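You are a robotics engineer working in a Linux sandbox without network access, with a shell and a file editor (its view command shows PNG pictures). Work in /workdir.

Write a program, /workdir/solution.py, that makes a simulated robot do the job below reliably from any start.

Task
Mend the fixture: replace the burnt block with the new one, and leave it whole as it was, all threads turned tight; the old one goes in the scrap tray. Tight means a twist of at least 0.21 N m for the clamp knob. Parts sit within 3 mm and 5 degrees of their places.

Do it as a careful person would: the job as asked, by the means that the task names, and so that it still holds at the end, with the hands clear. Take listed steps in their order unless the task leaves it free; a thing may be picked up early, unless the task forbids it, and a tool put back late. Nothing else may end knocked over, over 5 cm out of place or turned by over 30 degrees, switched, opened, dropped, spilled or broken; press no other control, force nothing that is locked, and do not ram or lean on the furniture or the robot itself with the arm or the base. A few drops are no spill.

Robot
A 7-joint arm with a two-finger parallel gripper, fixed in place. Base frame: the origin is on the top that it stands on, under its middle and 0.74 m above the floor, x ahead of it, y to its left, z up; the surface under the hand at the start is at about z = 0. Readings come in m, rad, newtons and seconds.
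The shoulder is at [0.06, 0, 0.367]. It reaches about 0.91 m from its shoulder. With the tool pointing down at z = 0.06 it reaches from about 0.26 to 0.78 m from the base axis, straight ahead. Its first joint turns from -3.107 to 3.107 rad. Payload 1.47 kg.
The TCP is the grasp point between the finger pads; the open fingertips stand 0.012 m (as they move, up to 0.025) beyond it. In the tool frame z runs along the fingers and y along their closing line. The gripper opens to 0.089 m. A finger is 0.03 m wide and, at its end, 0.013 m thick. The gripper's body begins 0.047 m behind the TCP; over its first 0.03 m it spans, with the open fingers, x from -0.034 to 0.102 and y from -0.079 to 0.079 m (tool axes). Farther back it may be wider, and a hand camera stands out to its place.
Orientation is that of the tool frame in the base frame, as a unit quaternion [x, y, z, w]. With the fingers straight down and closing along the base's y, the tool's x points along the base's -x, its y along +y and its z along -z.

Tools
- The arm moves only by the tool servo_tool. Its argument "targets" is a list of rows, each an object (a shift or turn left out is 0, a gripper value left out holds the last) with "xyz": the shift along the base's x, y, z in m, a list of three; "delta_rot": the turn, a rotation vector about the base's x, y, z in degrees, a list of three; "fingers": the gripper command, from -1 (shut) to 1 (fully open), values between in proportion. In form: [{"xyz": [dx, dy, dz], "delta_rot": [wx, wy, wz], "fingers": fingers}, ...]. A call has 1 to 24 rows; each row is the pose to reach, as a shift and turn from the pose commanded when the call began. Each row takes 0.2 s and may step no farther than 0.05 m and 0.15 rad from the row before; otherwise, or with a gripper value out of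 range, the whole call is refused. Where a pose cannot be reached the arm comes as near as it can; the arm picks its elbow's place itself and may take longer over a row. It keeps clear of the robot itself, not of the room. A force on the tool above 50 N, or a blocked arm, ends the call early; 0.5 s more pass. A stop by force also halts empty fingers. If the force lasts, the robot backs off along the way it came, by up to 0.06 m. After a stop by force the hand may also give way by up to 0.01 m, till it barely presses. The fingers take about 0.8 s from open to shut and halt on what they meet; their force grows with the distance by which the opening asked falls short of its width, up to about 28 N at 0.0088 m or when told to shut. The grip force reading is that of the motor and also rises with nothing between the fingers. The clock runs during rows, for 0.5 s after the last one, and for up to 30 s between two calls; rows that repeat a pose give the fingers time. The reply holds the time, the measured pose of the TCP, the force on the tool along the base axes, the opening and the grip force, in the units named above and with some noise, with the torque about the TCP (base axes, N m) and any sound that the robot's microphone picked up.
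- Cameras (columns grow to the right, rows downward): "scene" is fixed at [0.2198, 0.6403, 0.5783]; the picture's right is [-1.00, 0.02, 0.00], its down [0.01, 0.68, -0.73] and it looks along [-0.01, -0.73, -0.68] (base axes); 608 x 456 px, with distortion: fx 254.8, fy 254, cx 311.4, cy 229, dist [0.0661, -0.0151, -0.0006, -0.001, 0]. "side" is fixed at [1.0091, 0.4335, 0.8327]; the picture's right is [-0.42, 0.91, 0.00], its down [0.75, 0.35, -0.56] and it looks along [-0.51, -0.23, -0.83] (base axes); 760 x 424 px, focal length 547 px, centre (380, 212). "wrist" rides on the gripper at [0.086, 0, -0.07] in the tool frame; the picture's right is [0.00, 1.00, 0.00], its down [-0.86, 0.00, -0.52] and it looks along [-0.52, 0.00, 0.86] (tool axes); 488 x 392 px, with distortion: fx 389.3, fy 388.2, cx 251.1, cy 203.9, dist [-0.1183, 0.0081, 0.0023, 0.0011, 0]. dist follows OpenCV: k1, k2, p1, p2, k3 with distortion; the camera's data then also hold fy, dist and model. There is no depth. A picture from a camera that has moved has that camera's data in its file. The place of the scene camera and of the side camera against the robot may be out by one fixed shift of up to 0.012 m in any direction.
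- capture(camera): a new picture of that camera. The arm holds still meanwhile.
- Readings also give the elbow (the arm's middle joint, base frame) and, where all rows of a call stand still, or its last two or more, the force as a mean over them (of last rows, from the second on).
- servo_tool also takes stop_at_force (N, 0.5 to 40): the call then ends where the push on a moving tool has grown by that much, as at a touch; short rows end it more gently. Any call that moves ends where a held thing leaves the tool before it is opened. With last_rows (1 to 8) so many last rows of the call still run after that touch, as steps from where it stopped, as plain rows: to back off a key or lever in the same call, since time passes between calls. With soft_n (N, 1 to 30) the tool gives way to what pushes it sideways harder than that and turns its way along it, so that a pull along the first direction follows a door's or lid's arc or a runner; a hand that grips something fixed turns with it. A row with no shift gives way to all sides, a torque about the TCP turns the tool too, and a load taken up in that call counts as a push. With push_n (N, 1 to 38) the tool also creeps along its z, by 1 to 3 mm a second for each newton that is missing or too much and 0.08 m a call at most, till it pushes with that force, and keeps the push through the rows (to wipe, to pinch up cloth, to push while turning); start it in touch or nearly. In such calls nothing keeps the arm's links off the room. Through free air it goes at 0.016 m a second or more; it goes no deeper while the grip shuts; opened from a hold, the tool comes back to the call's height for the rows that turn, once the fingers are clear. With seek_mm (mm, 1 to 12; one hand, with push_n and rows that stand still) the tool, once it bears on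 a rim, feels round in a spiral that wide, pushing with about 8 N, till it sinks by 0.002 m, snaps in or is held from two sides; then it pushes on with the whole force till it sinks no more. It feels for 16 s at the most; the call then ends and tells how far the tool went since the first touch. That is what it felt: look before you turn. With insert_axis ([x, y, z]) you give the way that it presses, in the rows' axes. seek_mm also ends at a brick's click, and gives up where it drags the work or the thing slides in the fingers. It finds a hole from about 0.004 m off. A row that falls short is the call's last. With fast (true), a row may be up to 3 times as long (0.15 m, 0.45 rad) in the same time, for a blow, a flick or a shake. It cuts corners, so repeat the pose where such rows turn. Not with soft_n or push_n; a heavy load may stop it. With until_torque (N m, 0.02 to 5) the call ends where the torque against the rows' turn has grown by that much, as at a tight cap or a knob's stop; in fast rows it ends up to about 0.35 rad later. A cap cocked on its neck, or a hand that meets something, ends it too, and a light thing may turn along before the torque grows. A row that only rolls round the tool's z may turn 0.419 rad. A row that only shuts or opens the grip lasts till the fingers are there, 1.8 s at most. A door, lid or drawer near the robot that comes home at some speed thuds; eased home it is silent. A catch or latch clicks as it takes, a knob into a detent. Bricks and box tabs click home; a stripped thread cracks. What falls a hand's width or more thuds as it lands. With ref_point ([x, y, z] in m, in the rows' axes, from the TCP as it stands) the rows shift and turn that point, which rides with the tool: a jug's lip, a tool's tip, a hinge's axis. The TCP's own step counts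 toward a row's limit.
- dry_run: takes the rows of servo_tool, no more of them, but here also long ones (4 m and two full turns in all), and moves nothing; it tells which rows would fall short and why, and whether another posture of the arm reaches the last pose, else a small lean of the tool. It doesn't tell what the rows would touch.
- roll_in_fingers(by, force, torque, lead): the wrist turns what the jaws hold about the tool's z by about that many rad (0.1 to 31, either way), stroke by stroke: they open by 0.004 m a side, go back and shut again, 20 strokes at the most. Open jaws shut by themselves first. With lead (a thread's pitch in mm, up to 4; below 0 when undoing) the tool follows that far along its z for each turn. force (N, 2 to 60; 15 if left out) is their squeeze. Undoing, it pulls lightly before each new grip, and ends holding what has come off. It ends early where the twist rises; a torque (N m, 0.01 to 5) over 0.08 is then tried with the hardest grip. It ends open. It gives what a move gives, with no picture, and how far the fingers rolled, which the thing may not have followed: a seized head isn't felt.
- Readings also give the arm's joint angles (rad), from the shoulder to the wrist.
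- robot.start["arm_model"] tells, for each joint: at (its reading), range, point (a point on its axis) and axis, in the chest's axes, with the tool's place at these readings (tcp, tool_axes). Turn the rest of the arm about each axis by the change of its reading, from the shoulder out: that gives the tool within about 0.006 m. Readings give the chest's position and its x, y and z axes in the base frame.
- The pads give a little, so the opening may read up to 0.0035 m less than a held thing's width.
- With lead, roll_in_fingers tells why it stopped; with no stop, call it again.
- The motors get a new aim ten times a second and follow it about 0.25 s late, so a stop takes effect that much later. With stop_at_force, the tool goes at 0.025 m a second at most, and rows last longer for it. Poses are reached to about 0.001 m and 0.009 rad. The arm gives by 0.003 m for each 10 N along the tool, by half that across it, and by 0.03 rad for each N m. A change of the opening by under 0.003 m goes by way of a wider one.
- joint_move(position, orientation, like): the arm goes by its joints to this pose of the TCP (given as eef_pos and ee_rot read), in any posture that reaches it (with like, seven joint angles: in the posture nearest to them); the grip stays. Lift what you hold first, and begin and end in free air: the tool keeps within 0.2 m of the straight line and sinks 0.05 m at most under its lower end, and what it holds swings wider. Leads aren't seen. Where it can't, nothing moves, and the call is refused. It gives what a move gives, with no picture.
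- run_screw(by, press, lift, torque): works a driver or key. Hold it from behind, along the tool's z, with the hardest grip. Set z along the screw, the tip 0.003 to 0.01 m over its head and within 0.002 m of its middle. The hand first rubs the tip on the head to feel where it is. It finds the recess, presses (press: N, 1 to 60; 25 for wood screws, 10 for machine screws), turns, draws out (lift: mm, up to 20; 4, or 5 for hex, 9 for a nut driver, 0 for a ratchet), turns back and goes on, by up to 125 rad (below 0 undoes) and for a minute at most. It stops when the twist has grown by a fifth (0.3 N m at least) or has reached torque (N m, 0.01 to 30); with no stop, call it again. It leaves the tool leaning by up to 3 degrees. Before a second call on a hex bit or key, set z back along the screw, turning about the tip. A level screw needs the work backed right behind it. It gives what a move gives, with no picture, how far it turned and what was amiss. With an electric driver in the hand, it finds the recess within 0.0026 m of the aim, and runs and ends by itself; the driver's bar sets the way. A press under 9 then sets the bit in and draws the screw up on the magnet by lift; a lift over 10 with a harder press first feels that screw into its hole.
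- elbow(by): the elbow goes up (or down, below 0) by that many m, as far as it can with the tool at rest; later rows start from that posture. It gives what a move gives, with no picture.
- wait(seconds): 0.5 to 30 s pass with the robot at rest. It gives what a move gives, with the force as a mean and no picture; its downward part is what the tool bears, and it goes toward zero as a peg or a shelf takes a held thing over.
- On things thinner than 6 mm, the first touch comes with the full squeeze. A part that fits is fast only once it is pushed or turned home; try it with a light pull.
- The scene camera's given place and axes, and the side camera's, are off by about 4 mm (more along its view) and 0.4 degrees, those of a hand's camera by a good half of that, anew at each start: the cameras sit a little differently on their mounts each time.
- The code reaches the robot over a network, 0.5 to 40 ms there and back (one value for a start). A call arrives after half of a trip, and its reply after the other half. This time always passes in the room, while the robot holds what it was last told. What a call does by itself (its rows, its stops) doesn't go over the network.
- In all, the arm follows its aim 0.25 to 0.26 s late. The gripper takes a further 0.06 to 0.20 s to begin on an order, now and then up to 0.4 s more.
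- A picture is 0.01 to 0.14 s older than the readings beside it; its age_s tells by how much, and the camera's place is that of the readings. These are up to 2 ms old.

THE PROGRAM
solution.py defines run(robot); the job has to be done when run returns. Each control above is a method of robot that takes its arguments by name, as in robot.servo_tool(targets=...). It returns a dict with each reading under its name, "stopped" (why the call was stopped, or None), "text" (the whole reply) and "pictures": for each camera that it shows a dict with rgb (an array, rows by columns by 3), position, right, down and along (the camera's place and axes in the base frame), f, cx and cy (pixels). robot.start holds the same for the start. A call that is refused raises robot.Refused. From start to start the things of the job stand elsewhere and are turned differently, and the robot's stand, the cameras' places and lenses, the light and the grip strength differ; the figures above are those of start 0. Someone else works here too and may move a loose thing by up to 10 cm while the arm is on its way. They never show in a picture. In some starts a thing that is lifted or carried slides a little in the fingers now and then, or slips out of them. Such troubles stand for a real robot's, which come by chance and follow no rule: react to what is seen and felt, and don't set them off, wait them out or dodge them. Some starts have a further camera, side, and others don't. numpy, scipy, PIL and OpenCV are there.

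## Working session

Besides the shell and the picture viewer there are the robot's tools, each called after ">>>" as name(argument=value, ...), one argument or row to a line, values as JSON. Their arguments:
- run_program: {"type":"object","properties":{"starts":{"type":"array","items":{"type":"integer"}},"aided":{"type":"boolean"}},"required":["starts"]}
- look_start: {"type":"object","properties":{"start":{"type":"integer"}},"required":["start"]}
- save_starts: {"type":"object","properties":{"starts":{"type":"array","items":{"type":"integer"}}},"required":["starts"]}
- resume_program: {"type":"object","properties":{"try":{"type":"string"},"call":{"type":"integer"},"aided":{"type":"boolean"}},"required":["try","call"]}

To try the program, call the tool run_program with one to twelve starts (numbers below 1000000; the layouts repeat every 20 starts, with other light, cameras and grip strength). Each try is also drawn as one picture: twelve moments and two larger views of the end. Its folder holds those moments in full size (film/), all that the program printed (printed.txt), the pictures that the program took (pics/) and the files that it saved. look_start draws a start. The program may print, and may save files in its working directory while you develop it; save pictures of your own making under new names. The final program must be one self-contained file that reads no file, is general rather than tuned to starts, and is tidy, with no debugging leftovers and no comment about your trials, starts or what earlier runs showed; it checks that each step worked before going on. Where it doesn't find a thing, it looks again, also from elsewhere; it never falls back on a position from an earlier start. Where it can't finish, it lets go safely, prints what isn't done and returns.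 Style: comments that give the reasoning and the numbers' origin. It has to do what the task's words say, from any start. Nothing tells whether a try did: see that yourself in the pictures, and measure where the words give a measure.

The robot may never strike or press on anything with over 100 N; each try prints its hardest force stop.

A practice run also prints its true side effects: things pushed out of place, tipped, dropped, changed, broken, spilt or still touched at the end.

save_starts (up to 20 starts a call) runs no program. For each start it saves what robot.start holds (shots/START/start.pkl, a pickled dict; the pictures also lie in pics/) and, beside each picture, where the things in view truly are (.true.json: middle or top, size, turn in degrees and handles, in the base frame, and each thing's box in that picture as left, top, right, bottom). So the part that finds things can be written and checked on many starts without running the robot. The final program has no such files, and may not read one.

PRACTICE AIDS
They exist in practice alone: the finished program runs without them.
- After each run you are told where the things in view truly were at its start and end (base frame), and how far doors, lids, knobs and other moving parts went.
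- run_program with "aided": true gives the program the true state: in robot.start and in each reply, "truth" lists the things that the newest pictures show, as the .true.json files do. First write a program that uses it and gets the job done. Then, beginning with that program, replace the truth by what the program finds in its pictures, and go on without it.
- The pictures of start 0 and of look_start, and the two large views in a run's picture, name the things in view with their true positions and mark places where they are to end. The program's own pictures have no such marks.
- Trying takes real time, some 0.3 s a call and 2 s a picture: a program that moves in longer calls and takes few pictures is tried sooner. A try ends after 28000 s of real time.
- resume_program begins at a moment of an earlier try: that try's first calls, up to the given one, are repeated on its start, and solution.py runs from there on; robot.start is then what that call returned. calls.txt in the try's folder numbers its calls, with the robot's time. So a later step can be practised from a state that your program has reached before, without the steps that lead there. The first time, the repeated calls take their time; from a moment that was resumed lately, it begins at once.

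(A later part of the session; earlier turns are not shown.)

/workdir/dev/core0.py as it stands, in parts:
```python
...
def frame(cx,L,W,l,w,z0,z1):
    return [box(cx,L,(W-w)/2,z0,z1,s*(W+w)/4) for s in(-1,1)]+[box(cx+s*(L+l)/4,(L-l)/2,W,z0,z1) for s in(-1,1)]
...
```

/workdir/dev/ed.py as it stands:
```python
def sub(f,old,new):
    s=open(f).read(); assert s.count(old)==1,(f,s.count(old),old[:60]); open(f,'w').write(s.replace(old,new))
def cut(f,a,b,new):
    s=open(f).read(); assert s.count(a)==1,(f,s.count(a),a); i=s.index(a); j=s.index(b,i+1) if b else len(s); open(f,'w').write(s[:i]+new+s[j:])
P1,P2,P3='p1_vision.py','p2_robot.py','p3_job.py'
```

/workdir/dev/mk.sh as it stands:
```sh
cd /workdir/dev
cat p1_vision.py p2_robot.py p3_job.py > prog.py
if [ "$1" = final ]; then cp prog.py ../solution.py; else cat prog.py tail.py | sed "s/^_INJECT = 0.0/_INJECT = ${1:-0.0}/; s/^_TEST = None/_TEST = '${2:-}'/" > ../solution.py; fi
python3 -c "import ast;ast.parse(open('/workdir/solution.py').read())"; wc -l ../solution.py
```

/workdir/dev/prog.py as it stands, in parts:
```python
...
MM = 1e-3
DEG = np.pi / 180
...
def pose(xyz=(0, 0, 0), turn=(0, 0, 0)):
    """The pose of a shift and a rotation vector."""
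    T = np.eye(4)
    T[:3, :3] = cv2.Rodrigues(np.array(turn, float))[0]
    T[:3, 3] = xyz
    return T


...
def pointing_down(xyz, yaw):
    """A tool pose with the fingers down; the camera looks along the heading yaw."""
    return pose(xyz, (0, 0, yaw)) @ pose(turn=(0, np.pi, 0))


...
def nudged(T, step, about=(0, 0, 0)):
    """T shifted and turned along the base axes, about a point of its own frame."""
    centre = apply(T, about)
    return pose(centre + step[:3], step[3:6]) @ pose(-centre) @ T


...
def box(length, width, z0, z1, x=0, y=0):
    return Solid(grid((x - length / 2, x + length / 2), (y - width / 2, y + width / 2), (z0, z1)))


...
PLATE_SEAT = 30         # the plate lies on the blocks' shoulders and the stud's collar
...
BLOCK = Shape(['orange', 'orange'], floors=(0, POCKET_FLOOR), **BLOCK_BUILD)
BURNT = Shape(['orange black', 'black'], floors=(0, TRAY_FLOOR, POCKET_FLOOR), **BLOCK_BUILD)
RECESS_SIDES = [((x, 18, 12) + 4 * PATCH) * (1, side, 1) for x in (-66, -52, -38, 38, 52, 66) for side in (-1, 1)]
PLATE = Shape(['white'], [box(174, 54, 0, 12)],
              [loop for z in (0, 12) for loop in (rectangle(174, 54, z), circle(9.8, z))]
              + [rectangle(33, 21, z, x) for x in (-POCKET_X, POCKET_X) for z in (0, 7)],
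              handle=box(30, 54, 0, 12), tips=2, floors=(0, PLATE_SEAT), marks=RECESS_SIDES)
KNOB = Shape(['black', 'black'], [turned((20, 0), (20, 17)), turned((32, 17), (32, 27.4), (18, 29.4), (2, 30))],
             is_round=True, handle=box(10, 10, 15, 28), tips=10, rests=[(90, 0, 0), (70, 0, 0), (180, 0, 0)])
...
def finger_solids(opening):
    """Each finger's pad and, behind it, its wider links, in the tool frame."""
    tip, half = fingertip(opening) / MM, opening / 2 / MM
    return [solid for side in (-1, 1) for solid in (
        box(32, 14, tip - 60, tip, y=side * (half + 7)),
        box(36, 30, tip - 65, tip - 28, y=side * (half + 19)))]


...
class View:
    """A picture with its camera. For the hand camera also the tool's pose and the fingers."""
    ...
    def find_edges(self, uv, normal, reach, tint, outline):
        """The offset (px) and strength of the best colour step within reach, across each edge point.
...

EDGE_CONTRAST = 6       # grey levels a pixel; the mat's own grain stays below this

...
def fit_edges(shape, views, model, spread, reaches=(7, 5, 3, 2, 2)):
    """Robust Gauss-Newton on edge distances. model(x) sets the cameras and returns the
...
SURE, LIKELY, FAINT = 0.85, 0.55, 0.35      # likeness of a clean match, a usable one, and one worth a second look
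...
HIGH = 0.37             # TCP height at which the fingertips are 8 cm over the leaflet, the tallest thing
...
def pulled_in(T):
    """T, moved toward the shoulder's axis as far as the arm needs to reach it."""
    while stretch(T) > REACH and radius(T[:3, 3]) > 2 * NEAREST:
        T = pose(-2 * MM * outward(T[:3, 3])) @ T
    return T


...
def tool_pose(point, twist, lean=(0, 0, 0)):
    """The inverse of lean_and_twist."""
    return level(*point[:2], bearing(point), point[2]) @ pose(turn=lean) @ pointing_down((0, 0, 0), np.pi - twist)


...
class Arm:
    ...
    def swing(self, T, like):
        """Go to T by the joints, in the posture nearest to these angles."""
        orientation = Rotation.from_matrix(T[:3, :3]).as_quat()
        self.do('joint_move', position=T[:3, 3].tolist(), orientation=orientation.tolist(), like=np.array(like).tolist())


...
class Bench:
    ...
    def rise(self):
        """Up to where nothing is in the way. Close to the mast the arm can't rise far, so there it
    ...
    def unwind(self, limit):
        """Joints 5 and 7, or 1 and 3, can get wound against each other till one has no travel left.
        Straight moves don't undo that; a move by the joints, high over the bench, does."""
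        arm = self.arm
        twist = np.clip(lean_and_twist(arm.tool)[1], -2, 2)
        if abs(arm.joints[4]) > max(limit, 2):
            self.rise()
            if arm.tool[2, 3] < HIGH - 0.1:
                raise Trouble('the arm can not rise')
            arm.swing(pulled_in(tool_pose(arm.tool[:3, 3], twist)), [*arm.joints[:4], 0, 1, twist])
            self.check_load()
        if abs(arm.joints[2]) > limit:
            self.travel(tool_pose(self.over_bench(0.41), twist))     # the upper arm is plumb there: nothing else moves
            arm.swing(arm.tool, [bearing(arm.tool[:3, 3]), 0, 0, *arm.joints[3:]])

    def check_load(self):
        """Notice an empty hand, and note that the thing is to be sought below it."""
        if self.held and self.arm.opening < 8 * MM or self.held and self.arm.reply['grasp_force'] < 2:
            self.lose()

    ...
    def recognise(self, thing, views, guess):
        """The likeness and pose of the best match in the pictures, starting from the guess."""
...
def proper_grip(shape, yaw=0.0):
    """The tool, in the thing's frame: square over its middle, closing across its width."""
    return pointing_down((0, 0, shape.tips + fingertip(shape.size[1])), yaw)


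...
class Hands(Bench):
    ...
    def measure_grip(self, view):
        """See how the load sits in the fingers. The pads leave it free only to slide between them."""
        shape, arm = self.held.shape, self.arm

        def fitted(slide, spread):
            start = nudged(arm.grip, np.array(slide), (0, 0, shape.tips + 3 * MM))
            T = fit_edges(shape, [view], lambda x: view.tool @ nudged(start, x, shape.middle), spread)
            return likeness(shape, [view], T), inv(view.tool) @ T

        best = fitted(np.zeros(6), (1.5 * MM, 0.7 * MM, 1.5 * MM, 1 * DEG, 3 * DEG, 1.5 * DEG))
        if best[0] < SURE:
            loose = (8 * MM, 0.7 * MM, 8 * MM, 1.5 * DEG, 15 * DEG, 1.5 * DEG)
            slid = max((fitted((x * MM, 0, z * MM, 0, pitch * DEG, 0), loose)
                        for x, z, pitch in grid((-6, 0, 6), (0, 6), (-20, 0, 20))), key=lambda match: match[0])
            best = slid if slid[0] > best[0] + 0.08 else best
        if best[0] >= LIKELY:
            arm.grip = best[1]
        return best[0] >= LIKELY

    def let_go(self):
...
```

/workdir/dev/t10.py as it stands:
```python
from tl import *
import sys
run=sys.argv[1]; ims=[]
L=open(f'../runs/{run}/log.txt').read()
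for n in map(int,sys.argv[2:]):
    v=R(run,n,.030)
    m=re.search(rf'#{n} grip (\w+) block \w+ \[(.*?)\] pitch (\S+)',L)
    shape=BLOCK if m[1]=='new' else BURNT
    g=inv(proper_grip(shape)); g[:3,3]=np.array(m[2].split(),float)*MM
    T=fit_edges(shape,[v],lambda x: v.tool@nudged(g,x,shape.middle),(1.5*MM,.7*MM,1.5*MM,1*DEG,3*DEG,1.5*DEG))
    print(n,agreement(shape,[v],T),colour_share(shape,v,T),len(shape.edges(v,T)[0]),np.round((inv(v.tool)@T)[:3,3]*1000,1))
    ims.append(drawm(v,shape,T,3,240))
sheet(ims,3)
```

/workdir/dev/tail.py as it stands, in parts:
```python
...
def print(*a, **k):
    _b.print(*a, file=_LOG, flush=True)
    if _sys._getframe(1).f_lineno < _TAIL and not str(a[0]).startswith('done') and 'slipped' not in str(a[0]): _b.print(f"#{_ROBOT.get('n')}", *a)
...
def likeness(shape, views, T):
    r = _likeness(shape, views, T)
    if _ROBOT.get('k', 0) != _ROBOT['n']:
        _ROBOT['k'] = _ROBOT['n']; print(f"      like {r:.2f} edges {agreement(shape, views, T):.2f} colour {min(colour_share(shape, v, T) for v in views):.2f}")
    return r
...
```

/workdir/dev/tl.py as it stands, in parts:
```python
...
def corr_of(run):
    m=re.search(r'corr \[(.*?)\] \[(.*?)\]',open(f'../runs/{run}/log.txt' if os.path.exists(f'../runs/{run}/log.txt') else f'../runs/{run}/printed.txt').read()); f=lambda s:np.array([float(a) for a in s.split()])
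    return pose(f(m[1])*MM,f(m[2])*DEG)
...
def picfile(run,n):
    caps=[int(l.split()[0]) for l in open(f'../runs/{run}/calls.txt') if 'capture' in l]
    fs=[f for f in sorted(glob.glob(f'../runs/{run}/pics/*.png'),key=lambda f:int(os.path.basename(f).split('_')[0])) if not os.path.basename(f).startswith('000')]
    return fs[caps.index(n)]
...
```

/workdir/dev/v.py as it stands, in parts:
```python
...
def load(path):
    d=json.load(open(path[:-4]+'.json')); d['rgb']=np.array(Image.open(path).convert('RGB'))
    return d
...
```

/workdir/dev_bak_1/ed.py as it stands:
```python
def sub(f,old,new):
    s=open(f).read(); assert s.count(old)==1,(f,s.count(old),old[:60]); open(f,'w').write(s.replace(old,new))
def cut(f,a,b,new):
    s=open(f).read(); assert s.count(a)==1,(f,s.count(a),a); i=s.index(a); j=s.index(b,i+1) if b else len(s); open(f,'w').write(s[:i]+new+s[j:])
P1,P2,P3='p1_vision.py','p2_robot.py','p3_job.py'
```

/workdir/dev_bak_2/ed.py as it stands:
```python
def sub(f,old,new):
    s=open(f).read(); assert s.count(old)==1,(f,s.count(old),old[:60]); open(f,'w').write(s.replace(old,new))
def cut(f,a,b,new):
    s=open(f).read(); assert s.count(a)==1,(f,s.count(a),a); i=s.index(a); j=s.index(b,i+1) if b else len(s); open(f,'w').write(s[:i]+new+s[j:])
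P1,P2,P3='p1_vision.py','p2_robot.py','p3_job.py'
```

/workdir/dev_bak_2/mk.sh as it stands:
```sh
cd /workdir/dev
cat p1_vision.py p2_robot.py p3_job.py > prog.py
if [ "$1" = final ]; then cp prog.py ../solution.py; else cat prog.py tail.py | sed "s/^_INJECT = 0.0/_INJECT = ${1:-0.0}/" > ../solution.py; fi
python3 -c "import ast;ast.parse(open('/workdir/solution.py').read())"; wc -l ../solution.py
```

View /tmp/a.png

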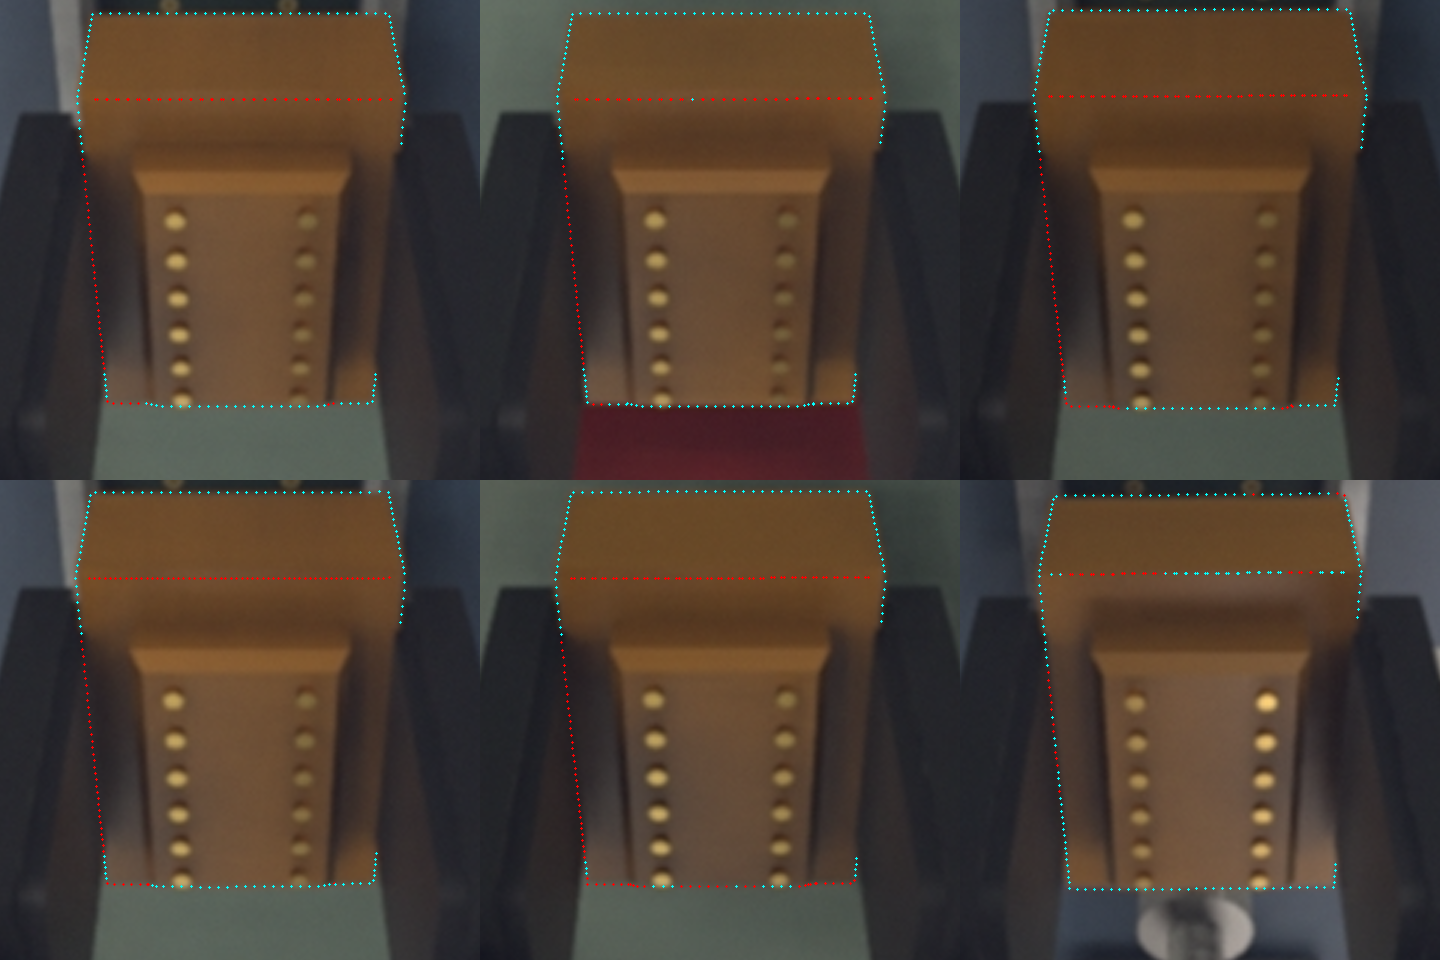

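```bash
cd /workdir; cat > /tmp/s.py <<'E'
import re,glob,numpy as np,collections
for f in sorted(glob.glob('runs/*/log.txt')):
    r=f.split('/')[1]
    if int(r[:3])<14: continue
    L=open(f).read()
    g=re.findall(r'like (\S+) edges \S+ colour (\S+)\n #\d+ grip (\w+)',L)
    d=collections.defaultdict(list)
    for a,c,n in g: d[n].append(float(a))
    rec=collections.defaultdict(list)
    for k,n,s,e in re.findall(r'recognise(\d) (\w+).*? (\d\.\d\d) \[.*?ERR (\[.*?\])',L):
        if np.linalg.norm(eval(e))<2.5: rec[n].append(float(s))
    co=collections.defaultdict(list)
    for a,n in re.findall(r'like (\S+) edges \S+ colour \S+\n #\d+ close_on (\w+)',L): co[n].append(float(a))
    print(r,'grip',{k[:2]:min(v) for k,v in d.items()},'close',{k[:2]:min(v) for k,v in co.items()},'rec',{k[:2]:min(v) for k,v in rec.items()})
E
python3 /tmp/s.py | tr -d "'"
```

```text
014_start1 grip {kn: 0.7, gu: 0.85, bu: 0.46, ne: 0.79} close {gu: 0.76, bu: 1.0, ne: 0.94, kn: 0.95} rec {}
014_start3 grip {kn: 0.84, gu: 0.81, bu: 0.5, ne: 0.69} close {gu: 0.77, bu: 0.86, ne: 0.76, kn: 0.72} rec {}
014_start4 grip {kn: 0.21} close {gu: 0.9} rec {}
014_start6 grip {kn: 0.85, bu: 0.56, ne: 0.6, gu: 0.7} close {gu: 0.69, bu: 0.89, ne: 0.85, kn: 0.97} rec {}
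014_start7 grip {kn: 0.78, gu: 0.78, bu: 0.84, ne: 0.69} close {gu: 0.82, bu: 0.77, ne: 0.8, kn: 0.96} rec {}
014_start8 grip {kn: 0.83, gu: 0.68, bu: 0.73, ne: 0.68} close {gu: 0.74, bu: 0.91, ne: 0.68, kn: 0.99} rec {}
015_start10 grip {kn: 0.74, gu: 0.85, bu: 0.69, ne: 0.84} close {gu: 0.85, bu: 0.92, ne: 0.83, kn: 0.96} rec {kn: 0.97, gu: 0.78, bu: 0.72, sc: 0.98, ne: 0.94, so: 0.98}
015_start11 grip {kn: 0.86, gu: 0.88, bu: 0.85, ne: 0.68} close {gu: 0.73, bu: 0.95, ne: 0.97, kn: 0.85} rec {kn: 0.92, gu: 0.92, bu: 0.91, sc: 0.85, ne: 0.99, so: 1.0}
015_start12 grip {kn: 0.81, gu: 0.76, bu: 0.62, ne: 0.78} close {gu: 0.75, bu: 0.96, ne: 0.77, kn: 0.97} rec {kn: 0.97, gu: 0.79, bu: 0.9, sc: 0.99, ne: 0.98, so: 1.0}
015_start4 grip {kn: 0.77, gu: 0.93, bu: 0.69, ne: 0.44} close {gu: 0.77, bu: 1.0, ne: 0.74, kn: 0.91} rec {kn: 0.93, gu: 0.99, bu: 0.9, sc: 0.92, ne: 0.94, so: 0.98}
015_start8 grip {kn: 0.83, gu: 0.91, bu: 0.67, ne: 0.87} close {gu: 0.88, bu: 0.93, ne: 0.83, kn: 0.93} rec {kn: 0.97, gu: 0.76, bu: 0.71, sc: 0.81, ne: 0.63, so: 0.98}
015_start9 grip {kn: 0.8} close {gu: 0.9} rec {kn: 0.99, gu: 0.99}
016_start13 grip {kn: 0.74, gu: 0.82, bu: 0.46, ne: 0.59} close {gu: 0.97, bu: 0.89, ne: 0.81, kn: 1.0} rec {kn: 0.89, gu: 0.98, bu: 0.76, sc: 0.85, ne: 0.64, so: 1.0}
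016_start14 grip {kn: 0.8, gu: 0.72, bu: 0.62, ne: 0.59} close {gu: 0.99, bu: 0.92, ne: 0.97, kn: 1.0} rec {kn: 0.97, gu: 0.99, bu: 0.83, sc: 0.8, ne: 0.99, so: 1.0}
016_start15 grip {kn: 0.81, gu: 0.9, bu: 0.79, ne: 0.71} close {gu: 0.99, bu: 0.88, ne: 0.98, kn: 0.98} rec {kn: 0.94, gu: 0.93, bu: 0.85, sc: 0.85, ne: 0.93, so: 1.0}
016_start16 grip {kn: 0.81, gu: 0.85, bu: 0.84, ne: 0.94} close {gu: 0.81, bu: 0.85, ne: 0.95, kn: 1.0} rec {kn: 0.91, gu: 0.77, bu: 0.84, sc: 0.83, ne: 0.92, so: 0.97}
016_start17 grip {kn: 0.91, gu: 0.87, bu: 0.62, ne: 0.61} close {gu: 1.0, bu: 0.92, ne: 0.98, kn: 1.0} rec {kn: 0.91, gu: 0.93, bu: 0.84, sc: 0.85, ne: 0.99, so: 1.0}
016_start19 grip {kn: 0.75, gu: 0.79, bu: 0.45, ne: 0.64} close {gu: 0.98, bu: 0.94, ne: 0.72, kn: 1.0} rec {kn: 0.95, gu: 0.94, bu: 0.61, sc: 0.95, ne: 0.72, so: 0.97}
016_start9 grip {kn: 0.76, gu: 0.91, bu: 0.59, ne: 0.8} close {gu: 0.98, bu: 0.98, ne: 0.97, kn: 1.0} rec {kn: 0.97, gu: 0.75, bu: 0.74, sc: 0.85, ne: 0.97, so: 0.99}
017_start1000 grip {kn: 0.78, gu: 0.82, bu: 0.84, ne: 0.77} close {gu: 0.94, bu: 0.79, ne: 0.74, kn: 1.0} rec {}
017_start1001 grip {kn: 0.85, gu: 0.81, bu: 0.81, ne: 0.81} close {gu: 0.92, bu: 0.95, ne: 0.91, kn: 1.0} rec {}
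017_start1002 grip {kn: 0.7, gu: 0.66, bu: 0.43, ne: 0.61} close {gu: 0.97, bu: 0.84, ne: 0.78, kn: 1.0} rec {}
017_start1003 grip {kn: 0.85, gu: 0.86, bu: 0.72, ne: 0.76} close {gu: 0.98, bu: 0.98, ne: 0.96, kn: 1.0} rec {}
017_start1004 grip {kn: 0.76, gu: 0.9, bu: 0.71, ne: 0.71} close {gu: 0.92, bu: 0.72, ne: 0.99, kn: 1.0} rec {}
017_start1005 grip {kn: 0.77, bu: 0.41, ne: 0.59, gu: 0.87} close {gu: 0.97, bu: 0.94, ne: 0.84, kn: 1.0} rec {}
018_start40 grip {} close {gu: 0.95} rec {kn: 0.99, gu: 0.99}
018_start41 grip {kn: 0.75, gu: 0.85, bu: 0.38, ne: 0.82} close {gu: 0.92, bu: 0.98, ne: 0.99, kn: 0.74} rec {kn: 0.87, gu: 0.99, bu: 0.91, sc: 0.83, ne: 0.9, so: 0.98}
018_start43 grip {} close {} rec {}
018_start44 grip {kn: 0.77, gu: 0.87, ne: 0.83} close {kn: 0.95, gu: 0.92, bu: 0.99, ne: 0.86} rec {kn: 0.95, gu: 0.94, bu: 0.71, sc: 0.81, ne: 0.88, so: 0.99}
018_start45 grip {kn: 0.91, bu: 0.55, ne: 0.71, gu: 0.88} close {gu: 0.76, bu: 0.92, ne: 0.96, kn: 0.99} rec {kn: 0.96, gu: 0.75, bu: 0.78, sc: 0.67, ne: 0.96, so: 1.0}
018_start46 grip {kn: 0.66, gu: 0.89, bu: 0.31, ne: 0.63} close {gu: 0.93, bu: 0.84, ne: 0.8, kn: 1.0} rec {kn: 0.97, gu: 0.97, bu: 0.79, sc: 0.98, ne: 0.48, so: 1.0}
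021_start40 grip {gu: 1.0, bu: 0.62, ne: 0.65, kn: 0.83} close {gu: 0.92, bu: 0.94, ne: 1.0, kn: 0.94} rec {kn: 0.94, gu: 0.85, bu: 0.91, sc: 0.95, ne: 0.96, so: 1.0}
021_start43 grip {gu: 0.87, bu: 0.79, ne: 0.9, kn: 0.8} close {gu: 0.93, bu: 1.0, ne: 0.99, kn: 0.9} rec {kn: 0.83, gu: 0.91, bu: 0.91, sc: 0.98, ne: 0.82, so: 0.99}
021_start47 grip {kn: 0.78, gu: 0.87, bu: 0.66, ne: 0.73} close {gu: 0.98, bu: 0.93, ne: 0.99, kn: 1.0} rec {kn: 0.97, gu: 0.97, bu: 0.91, sc: 0.86, ne: 0.98, so: 1.0}
021_start48 grip {kn: 0.84, gu: 0.86, bu: 0.79, ne: 0.87} close {gu: 0.99, bu: 0.99, ne: 0.99, kn: 1.0} rec {kn: 0.9, gu: 0.98, bu: 0.7, sc: 0.75, ne: 0.96, so: 0.96}
021_start49 grip {kn: 0.82, gu: 0.82, bu: 0.65, ne: 0.81} close {kn: 0.83, gu: 0.81, bu: 0.93, ne: 0.88} rec {kn: 0.87, gu: 0.73, bu: 0.76, sc: 0.85, ne: 0.89, so: 0.99}
021_start50 grip {gu: 0.76, ne: 0.65, kn: 0.77} close {gu: 0.92, bu: 0.92, ne: 0.8, kn: 0.8} rec {kn: 0.95, gu: 0.94, bu: 0.85, sc: 0.98, ne: 0.92, so: 0.99}
022_start51 grip {kn: 0.71, bu: 0.66, ne: 0.67, gu: 0.81} close {gu: 0.87, bu: 0.72, ne: 0.99, kn: 0.76} rec {kn: 0.91, gu: 0.87, bu: 0.77, sc: 0.83, ne: 0.96, so: 1.0}
022_start52 grip {gu: 0.83, bu: 0.56, ne: 0.69, kn: 0.69} close {gu: 0.84, bu: 0.92, ne: 0.66, kn: 0.81} rec {kn: 0.94, gu: 0.93, bu: 0.75, sc: 0.85, ne: 0.9, so: 0.99}
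022_start53 grip {kn: 0.72, gu: 0.84, bu: 0.67, ne: 0.24} close {gu: 0.97, bu: 0.85, ne: 0.74, kn: 0.81} rec {kn: 0.8, gu: 0.93, bu: 0.89, sc: 0.98, ne: 0.88, so: 1.0}
022_start54 grip {kn: 0.82, gu: 0.91, bu: 0.65, ne: 0.71} close {kn: 0.74, gu: 0.99, bu: 0.89, ne: 0.77} rec {kn: 0.85, gu: 0.99, bu: 0.86, sc: 0.78, ne: 0.86, so: 1.0}
022_start55 grip {ne: 0.76, gu: 0.89, kn: 0.68} close {gu: 0.98, bu: 0.71, ne: 0.79, kn: 0.91} rec {kn: 0.88, gu: 0.95, bu: 0.78, sc: 0.85, ne: 0.82, so: 0.99}
022_start56 grip {gu: 0.9, bu: 0.42, ne: 0.97, kn: 0.05} close {gu: 0.79, bu: 0.89, ne: 0.77, kn: 0.85} rec {kn: 0.82, gu: 0.76, bu: 0.78, sc: 0.94, ne: 0.92, so: 1.0}
023_start51 grip {kn: 0.29} close {kn: 0.62} rec {gu: 0.89, kn: 0.92}
024_start60 grip {kn: 0.86, gu: 0.44, bu: 0.63, ne: 0.76} close {gu: 0.73, bu: 0.95, ne: 1.0, kn: 1.0} rec {kn: 0.97, gu: 0.69, bu: 0.9, sc: 0.94, ne: 0.97, so: 1.0}
024_start61 grip {} close {} rec {}
024_start62 grip {kn: 0.69, gu: 0.41, bu: 0.67, ne: 0.42} close {gu: 0.63, bu: 0.84, ne: 0.66} rec {kn: 0.92, gu: 0.6, bu: 0.9, sc: 0.83, ne: 0.78, so: 1.0}
```

```bash
cd /workdir/dev; cat > t11.py <<'E'
# dataset of in-hand pictures
from tl import *
import sys
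D=[]
for f in sorted(glob.glob('../runs/*/log.txt')):
    run=f.split('/')[2]
    if int(run[:3])<15 or run.startswith('023') : continue
    L=open(f).read()
    for m in re.finditer(r'like (\S+) edges \S+ colour \S+\n #(\d+) grip (new block|burnt block|knob|guide plate) (\w+) \[(.*?)\] pitch (\S+)(?: ERR (\[.*?\]) dyaw (\S+) truetilt (\S+))?',L):
        if abs(float(m[6]))>12: continue
        try: file=picfile(run,int(m[2]))
        except Exception as e: continue
        D.append(dict(run=run,n=int(m[2]),name=m[3],like=float(m[1]),g=np.array(m[5].split(),float)*MM,pitch=float(m[6]),err=m[7] and eval(m[7]),tt=m[9],file=file))
pickle.dump(D,open('/tmp/inhand.pkl','wb')); print(len(D))
seen=set()
for d in D:
    if d['run'] in seen: continue
    seen.add(d['run'])
    v=View(_v.load(d['file']),mount,corr_of(d['run']),.03)
    g=v.rgb.astype('f'); m=cv2.erode(v.masks['mat'].astype(np.uint8),np.ones((15,15),np.uint8))>0
    ys,xs=np.nonzero(m); k=np.random.default_rng(0).integers(len(ys),size=600)
    uv=np.c_[xs[k],ys[k]].astype(float); a=np.random.default_rng(1).uniform(0,6.3,600); n=np.c_[np.cos(a),np.sin(a)]
    o,s=v.find_edges(uv,n,3,None,np.zeros(600,bool))
    print(d['run'],'mat',np.median(g[...,1][m]),'grain p50 p90 p99',np.percentile(s,[50,90,99]).round(1))
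E
python3 t11.py
```

```text
216Traceback (most recent call last):
  File "/workdir/dev/t11.py", line 19, in <module>
    v=View(_v.load(d['file']),mount,corr_of(d['run']),.03)
           ^^
NameError: name '_v' is not defined
```

```bash
cd /workdir/dev; sed -i 's/^import sys$/import sys,v as _v/' t11.py; python3 t11.py
```

```text
216
015_start10 mat 108.0 grain p50 p90 p99 [1.5 2.3 3. ]
015_start11 mat 172.0 grain p50 p90 p99 [1.7 2.9 4.3]
015_start12 mat 138.0 grain p50 p90 p99 [1.6 2.4 3.3]
015_start4 mat 101.0 grain p50 p90 p99 [1.5 2.2 3.4]
015_start8 mat 129.0 grain p50 p90 p99 [1.6 2.4 4.8]
015_start9 mat 115.0 grain p50 p90 p99 [1.6 2.4 4. ]
016_start13 mat 110.0 grain p50 p90 p99 [1.5 2.3 3.4]
016_start14 mat 118.0 grain p50 p90 p99 [1.6 2.5 4.3]
016_start15 mat 120.0 grain p50 p90 p99 [1.6 2.5 5.1]
016_start16 mat 129.0 grain p50 p90 p99 [1.5 2.4 3.6]
016_start17 mat 121.0 grain p50 p90 p99 [1.6 2.5 4. ]
016_start19 mat 128.0 grain p50 p90 p99 [1.5 2.3 3.4]
016_start9 mat 113.0 grain p50 p90 p99 [1.6 2.4 3.5]
017_start1000 mat 147.0 grain p50 p90 p99 [1.7 2.5 4.3]
017_start1001 mat 143.0 grain p50 p90 p99 [1.6 2.5 3.3]
017_start1002 mat 109.0 grain p50 p90 p99 [1.5 2.3 3. ]
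017_start1003 mat 111.0 grain p50 p90 p99 [1.5 2.2 3.1]
017_start1004 mat 122.0 grain p50 p90 p99 [1.5 2.3 3.2]
017_start1005 mat 129.0 grain p50 p90 p99 [1.6 2.2 2.9]
018_start41 mat 124.0 grain p50 p90 p99 [1.5 2.2 3. ]
018_start44 mat 101.0 grain p50 p90 p99 [1.5 2.4 3.9]
018_start45 mat 158.0 grain p50 p90 p99 [1.7 2.8 5.2]
018_start46 mat 126.0 grain p50 p90 p99 [1.4 2.2 3.1]
021_start40 mat 154.0 grain p50 p90 p99 [1.9 3.7 9.5]
021_start43 mat 118.0 grain p50 p90 p99 [1.6 2.6 4.7]
021_start47 mat 104.0 grain p50 p90 p99 [1.5 2.3 4.8]
021_start48 mat 144.0 grain p50 p90 p99 [1.6 2.5 4.3]
021_start49 mat 146.0 grain p50 p90 p99 [1.7 2.5 3.9]
021_start50 mat 113.0 grain p50 p90 p99 [1.7 2.7 4.8]
022_start51 mat 104.0 grain p50 p90 p99 [1.5 2.3 3.4]
022_start52 mat 137.0 grain p50 p90 p99 [1.6 2.6 5.1]
022_start53 mat 102.0 grain p50 p90 p99 [1.5 2.1 2.8]
022_start54 mat 154.0 grain p50 p90 p99 [1.5 2.2 3.5]
022_start55 mat 119.0 grain p50 p90 p99 [1.7 2.8 4.6]
022_start56 mat 136.0 grain p50 p90 p99 [1.5 2.6 6.5]
024_start60 mat 128.0 grain p50 p90 p99 [1.7 2.5 4.3]
024_start62 mat 97.0 grain p50 p90 p99 [1.4 2.2 3. ]
```

```bash
cd /workdir/dev; cat > t12.py <<'E'
from tl import *
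import sys,v as _v,prog,collections
D=pickle.load(open('/tmp/inhand.pkl','rb'))
SH={'new block':BLOCK,'burnt block':BURNT,'knob':KNOB,'guide plate':PLATE}
def go(d):
    shape=SH[d['name']]; out=[]
    g=pointing_down((0,0,0),0)@pose(turn=(0,-d['pitch']*DEG,0)); g=inv(proper_grip(shape)); g=nudged(g,np.r_[0,0,0,0,-d['pitch']*DEG,0]); g[:3,3]=d['g']
    pic=_v.load(d['file'])
    for thr,shrink in((6,0),(4,0),(6,3),(4,3)):
        prog.EDGE_CONTRAST=thr
        v=View(pic,mount,corr_of(d['run']),shape.size[1]-0.0003)
        if shrink: v.screens+=[(s,v.tool) for s in finger_solids(shape.size[1]-shrink*MM)]
        row=[]
        for sh in (0,9):
            g2=pose((sh*MM,0,0))@g
            T=fit_edges(shape,[v],lambda x: v.tool@nudged(g2,x,shape.middle),(1.5*MM,.7*MM,1.5*MM,1*DEG,3*DEG,1.5*DEG))
            dd=(inv(v.tool)@T)[:3,3]-d['g']
            row+=[likeness(shape,[v],T),norm(dd)*1000]
        out.append(row)
    return out
from multiprocessing import Pool
with Pool(4) as p: Rr=np.array(p.map(go,D))
for name in SH:
    k=[i for i,d in enumerate(D) if d['name']==name and (d['err'] is None or norm(d['err'])<2.5)]
    print(name,len(k))
    for j,lab in enumerate(('6,0','4,0','6,3','4,3')):
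        r=Rr[k,j]; w=r[r[:,3]>3,2]
        print('  ',lab,'right pct0,5,25,50',np.percentile(r[:,0],[0,5,25,50]).round(2),'moved p50,95,100',np.percentile(r[:,1],[50,95,100]).round(1),'wrong p50,90,100',np.percentile(w,[50,90,100]).round(2) if len(w) else None,len(w))
E
nproc; python3 t12.py
```

```text
2
new block 52
   6,0 right pct0,5,25,50 [0.22 0.34 0.52 0.7 ] moved p50,95,100 [0.5 1.  1.7] wrong p50,90,100 [0.28 0.37 0.4 ] 52
   4,0 right pct0,5,25,50 [0.23 0.33 0.62 0.78] moved p50,95,100 [0.6 1.2 1.7] wrong p50,90,100 [0.31 0.39 0.44] 52
   6,3 right pct0,5,25,50 [0.29 0.41 0.61 0.71] moved p50,95,100 [0.5 1.2 1.7] wrong p50,90,100 [0.29 0.33 0.37] 52
   4,3 right pct0,5,25,50 [0.29 0.46 0.65 0.81] moved p50,95,100 [0.5 1.1 1.7] wrong p50,90,100 [0.31 0.34 0.37] 52
burnt block 31
   6,0 right pct0,5,25,50 [0.34 0.41 0.58 0.67] moved p50,95,100 [0.6 1.5 1.9] wrong p50,90,100 [0.35 0.41 0.43] 31
   4,0 right pct0,5,25,50 [0.41 0.53 0.69 0.77] moved p50,95,100 [0.6 2.1 2.3] wrong p50,90,100 [0.39 0.44 0.45] 31
   6,3 right pct0,5,25,50 [0.4  0.44 0.67 0.76] moved p50,95,100 [0.8 1.4 2. ] wrong p50,90,100 [0.34 0.37 0.38] 31
   4,3 right pct0,5,25,50 [0.48 0.56 0.76 0.81] moved p50,95,100 [0.8 1.9 2.3] wrong p50,90,100 [0.35 0.37 0.39] 31
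knob 66
   6,0 right pct0,5,25,50 [0.68 0.7  0.74 0.8 ] moved p50,95,100 [0.5 0.7 0.9] wrong p50,90,100 [0.14 0.26 0.37] 66
   4,0 right pct0,5,25,50 [0.73 0.74 0.79 0.85] moved p50,95,100 [0.5 0.7 0.8] wrong p50,90,100 [0.29 0.41 0.48] 66
   6,3 right pct0,5,25,50 [0.86 0.94 0.98 0.99] moved p50,95,100 [0.6 0.8 0.9] wrong p50,90,100 [0.11 0.19 0.29] 66
   4,3 right pct0,5,25,50 [0.92 0.95 0.98 1.  ] moved p50,95,100 [0.6 0.8 0.9] wrong p50,90,100 [0.22 0.33 0.51] 66
guide plate 65
   6,0 right pct0,5,25,50 [0.1  0.28 0.86 0.89] moved p50,95,100 [0.6 0.8 1. ] wrong p50,90,100 [0.68 0.73 0.77] 65
   4,0 right pct0,5,25,50 [0.11 0.28 0.86 0.89] moved p50,95,100 [0.6 0.8 1. ] wrong p50,90,100 [0.68 0.75 0.78] 65
   6,3 right pct0,5,25,50 [0.07 0.25 0.85 0.89] moved p50,95,100 [0.6 1.  1.5] wrong p50,90,100 [0.66 0.71 0.75] 65
   4,3 right pct0,5,25,50 [0.08 0.26 0.85 0.9 ] moved p50,95,100 [0.6 1.  1.6] wrong p50,90,100 [0.66 0.72 0.75] 65
```

```bash
cd /workdir/dev; cat > /tmp/e3.py <<'E'
from ed import *
sub(P1,'''    """Each finger's pad and, behind it, its wider links, in the tool frame."""
''','''    """Each finger's pad, with the 1.5 mm next to it that lie in its shadow, and its wider links (tool frame)."""
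''')
sub(P1,"box(32, 14, tip - 60, tip, y=side * (half + 7)),","box(32, 15.5, tip - 60, tip, y=side * (half + 6.25)),")
sub(P1,"EDGE_CONTRAST = 6       # grey levels a pixel; the mat's own grain stays below this","EDGE_CONTRAST = 4.5     # grey levels a pixel; the mat's own grain is about a third of this")
sub(P3,"""        if best[0] >= LIKELY:
            arm.grip = best[1]
        return best[0] >= LIKELY
""","""        seen = best[0] >= LIKELY - 0.1      # in the hand's shade it shows fewer of its edges
        if seen:
            arm.grip = best[1]
        return seen
""")
cut(P2,"        if abs(arm.joints[4]) > max(limit, 2):","        if abs(arm.joints[2]) > limit:","""        if abs(arm.joints[4]) > max(limit, 2):
            self.rise()
            for lean in (0, 30, 50):        # the straighter the wrist ends, the less the tool strays on the way
                with contextlib.suppress(Trouble):
                    if arm.tool[2, 3] > HIGH - 0.1 and abs(arm.joints[4]) > 2:
                        goal = pulled_in(tool_pose(arm.tool[:3, 3], twist, (0, -lean * DEG, 0)))
                        arm.swing(goal, [*arm.joints[:4], 0, 1 - lean * DEG, twist])
            self.check_load()
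""")
sub(P1,"""              handle=box(30, 54, 0, 12), tips=2, floors=(0, PLATE_SEAT), marks=RECESS_SIDES)""",
"""              handle=box(30, 54, 0, 12), tips=2, rests=[(0, 90, 0)], floors=(0, PLATE_SEAT), marks=RECESS_SIDES)""")
E
python3 - < /tmp/e3.py; bash mk.sh 0.0 flip; python3 t10.py 024_start62 134 136 151 172 174 193 234 253;  python3 t10.py 018_start46 $(grep -o "#[0-9]* grip burnt" ../runs/018_start46/log.txt | tr -dc '0-9\n')
```

```text
1748 ../solution.py
134 0.6813186813186813 0.9486801114936875 182 [ 0.2  0.2 32.6]
136 0.7012195121951219 0.9628813559322034 164 [ 0.4  0.3 32.3]
151 0.6347305389221557 0.9497866754184444 167 [ 0.4  0.2 30.7]
172 0.6463414634146342 0.9443704197201865 164 [ 0.2  0.2 31.8]
174 0.5609756097560976 0.8916821326134639 164 [ 0.4  0.3 31.7]
193 0.6341463414634146 0.9361952861952862 164 [-0.1  0.2 32.4]
234 0.7679558011049724 0.6264883379546566 181 [ 0.3  0.2 32.7]
253 0.8301886792452831 0.922037250700511 159 [-0.4  0.2 33.3]
171 0.5333333333333333 0.9492263056092843 165 [ 0.   0.2 30.2]
```

>>> run_program(
  starts=[61,62,63],
  aided=true,
)

```text
start 61: the program ran to its end; ended at 1320 s after 539 calls; force stops 0; side effects: none; picture: runs/025_start61/film.png
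truly, at the start (base frame, m): block middle [0.25, 0.428, 0.026], turned 90.0 degrees; block middle [0.278, 0.274, 0.013], turned 7.0 degrees; guide plate middle [0.25, 0.48, 0.036], turned 90.0 degrees; clamp knob middle [0.25, 0.48, 0.057], turned 90.0 degrees; burnt block middle [0.25, 0.532, 0.026], turned 90.0 degrees; scrap top [0.24, 0.752, 0.004], turned 103.0 degrees; fixture leaflet middle [-0.019, 0.557, 0.133], turned 99.0 degrees; exchange stand middle [0.339, 0.253, 0.005], turned 90.0 degrees
truly, at the end (base frame, m): block middle [0.25, 0.428, 0.026], turned 90.0 degrees; block middle [0.25, 0.532, 0.026], turned 90.0 degrees; guide plate middle [0.15, 0.566, 0.006], turned -102.0 degrees; clamp knob middle [0.36, 0.414, 0.015], turned 30.0 degrees; burnt block middle [0.238, 0.746, 0.014], turned 10.0 degrees; scrap top [0.24, 0.752, 0.004], turned 103.0 degrees; fixture leaflet middle [-0.02, 0.557, 0.133], turned 99.0 degrees; scrap tray middle [0.24, 0.752, 0.014], turned 103.0 degrees
#116 joint_move was refused: it found no way there; nothing moved; trying again
#286 the guide plate is no longer as it was; trying again
#320 the guide plate is no longer as it was; trying again
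#537 Stopped: it kept going wrong. Not done: put the plate on, put the knob on and tighten it.
cpu 394 calls 538

start 62: the program ran to its end; ended at 1392 s after 488 calls; force stops 0; side effects: none; picture: runs/025_start62/film.png
truly, at the start (base frame, m): block middle [0.572, 0.25, 0.026], turned -180.0 degrees; block middle [0.537, 0.164, 0.01], turned 9.0 degrees; guide plate middle [0.52, 0.25, 0.036], turned -180.0 degrees; clamp knob middle [0.52, 0.25, 0.057], turned -180.0 degrees; burnt block middle [0.468, 0.25, 0.026], turned -180.0 degrees; scrap top [0.297, 0.347, 0.004], turned -159.0 degrees; fixture leaflet middle [0.598, -0.009, 0.133], turned 172.0 degrees; exchange stand middle [0.732, 0.196, 0.005], turned 147.0 degrees
truly, at the end (base frame, m): block middle [0.572, 0.25, 0.026], turned -180.0 degrees; block middle [0.468, 0.25, 0.026], turned 0.0 degrees; guide plate middle [0.331, 0.176, 0.087], turned 146.0 degrees; clamp knob middle [0.495, 0.37, 0.015], turned 148.0 degrees; burnt block middle [0.294, 0.347, 0.014], turned 21.0 degrees; scrap top [0.297, 0.347, 0.004], turned -159.0 degrees; scrap tray middle [0.297, 0.347, 0.014], turned -159.0 degrees
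#103 joint_move was refused: it found no way there; nothing moved; trying again
#486 Stopped: it kept going wrong. Not done: put the plate on, put the knob on and tighten it.
cpu 450 calls 487

start 63: the program ran to its end; ended at 1011 s after 439 calls; force stops 0; side effects: none; picture: runs/025_start63/film.png
truly, at the start (base frame, m): block middle [0.2, 0.378, 0.026], turned 90.0 degrees; block middle [0.316, 0.388, 0.01], turned -76.0 degrees; guide plate middle [0.2, 0.43, 0.036], turned 90.0 degrees; clamp knob middle [0.2, 0.43, 0.057], turned 90.0 degrees; burnt block middle [0.2, 0.482, 0.026], turned 90.0 degrees; scrap top [0.21, 0.735, 0.004], turned 89.0 degrees; fixture leaflet middle [-0.144, 0.486, 0.133], turned 93.0 degrees
truly, at the end (base frame, m): block middle [0.2, 0.378, 0.026], turned 90.0 degrees; block middle [0.2, 0.482, 0.026], turned -90.0 degrees; guide plate middle [0.075, 0.581, 0.006], turned 90.0 degrees; clamp knob middle [0.091, 0.431, 0.015], turned 74.0 degrees; burnt block middle [0.209, 0.737, 0.014], turned -3.0 degrees; scrap top [0.21, 0.735, 0.004], turned 89.0 degrees; fixture leaflet middle [-0.144, 0.486, 0.133], turned 93.0 degrees; scrap tray middle [0.21, 0.735, 0.014], turned 89.0 degrees
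#104 joint_move was refused: it found no way there; nothing moved; trying again
#437 Stopped: it kept going wrong. Not done: put the plate on, put the knob on and tighten it.
cpu 265 calls 438
```

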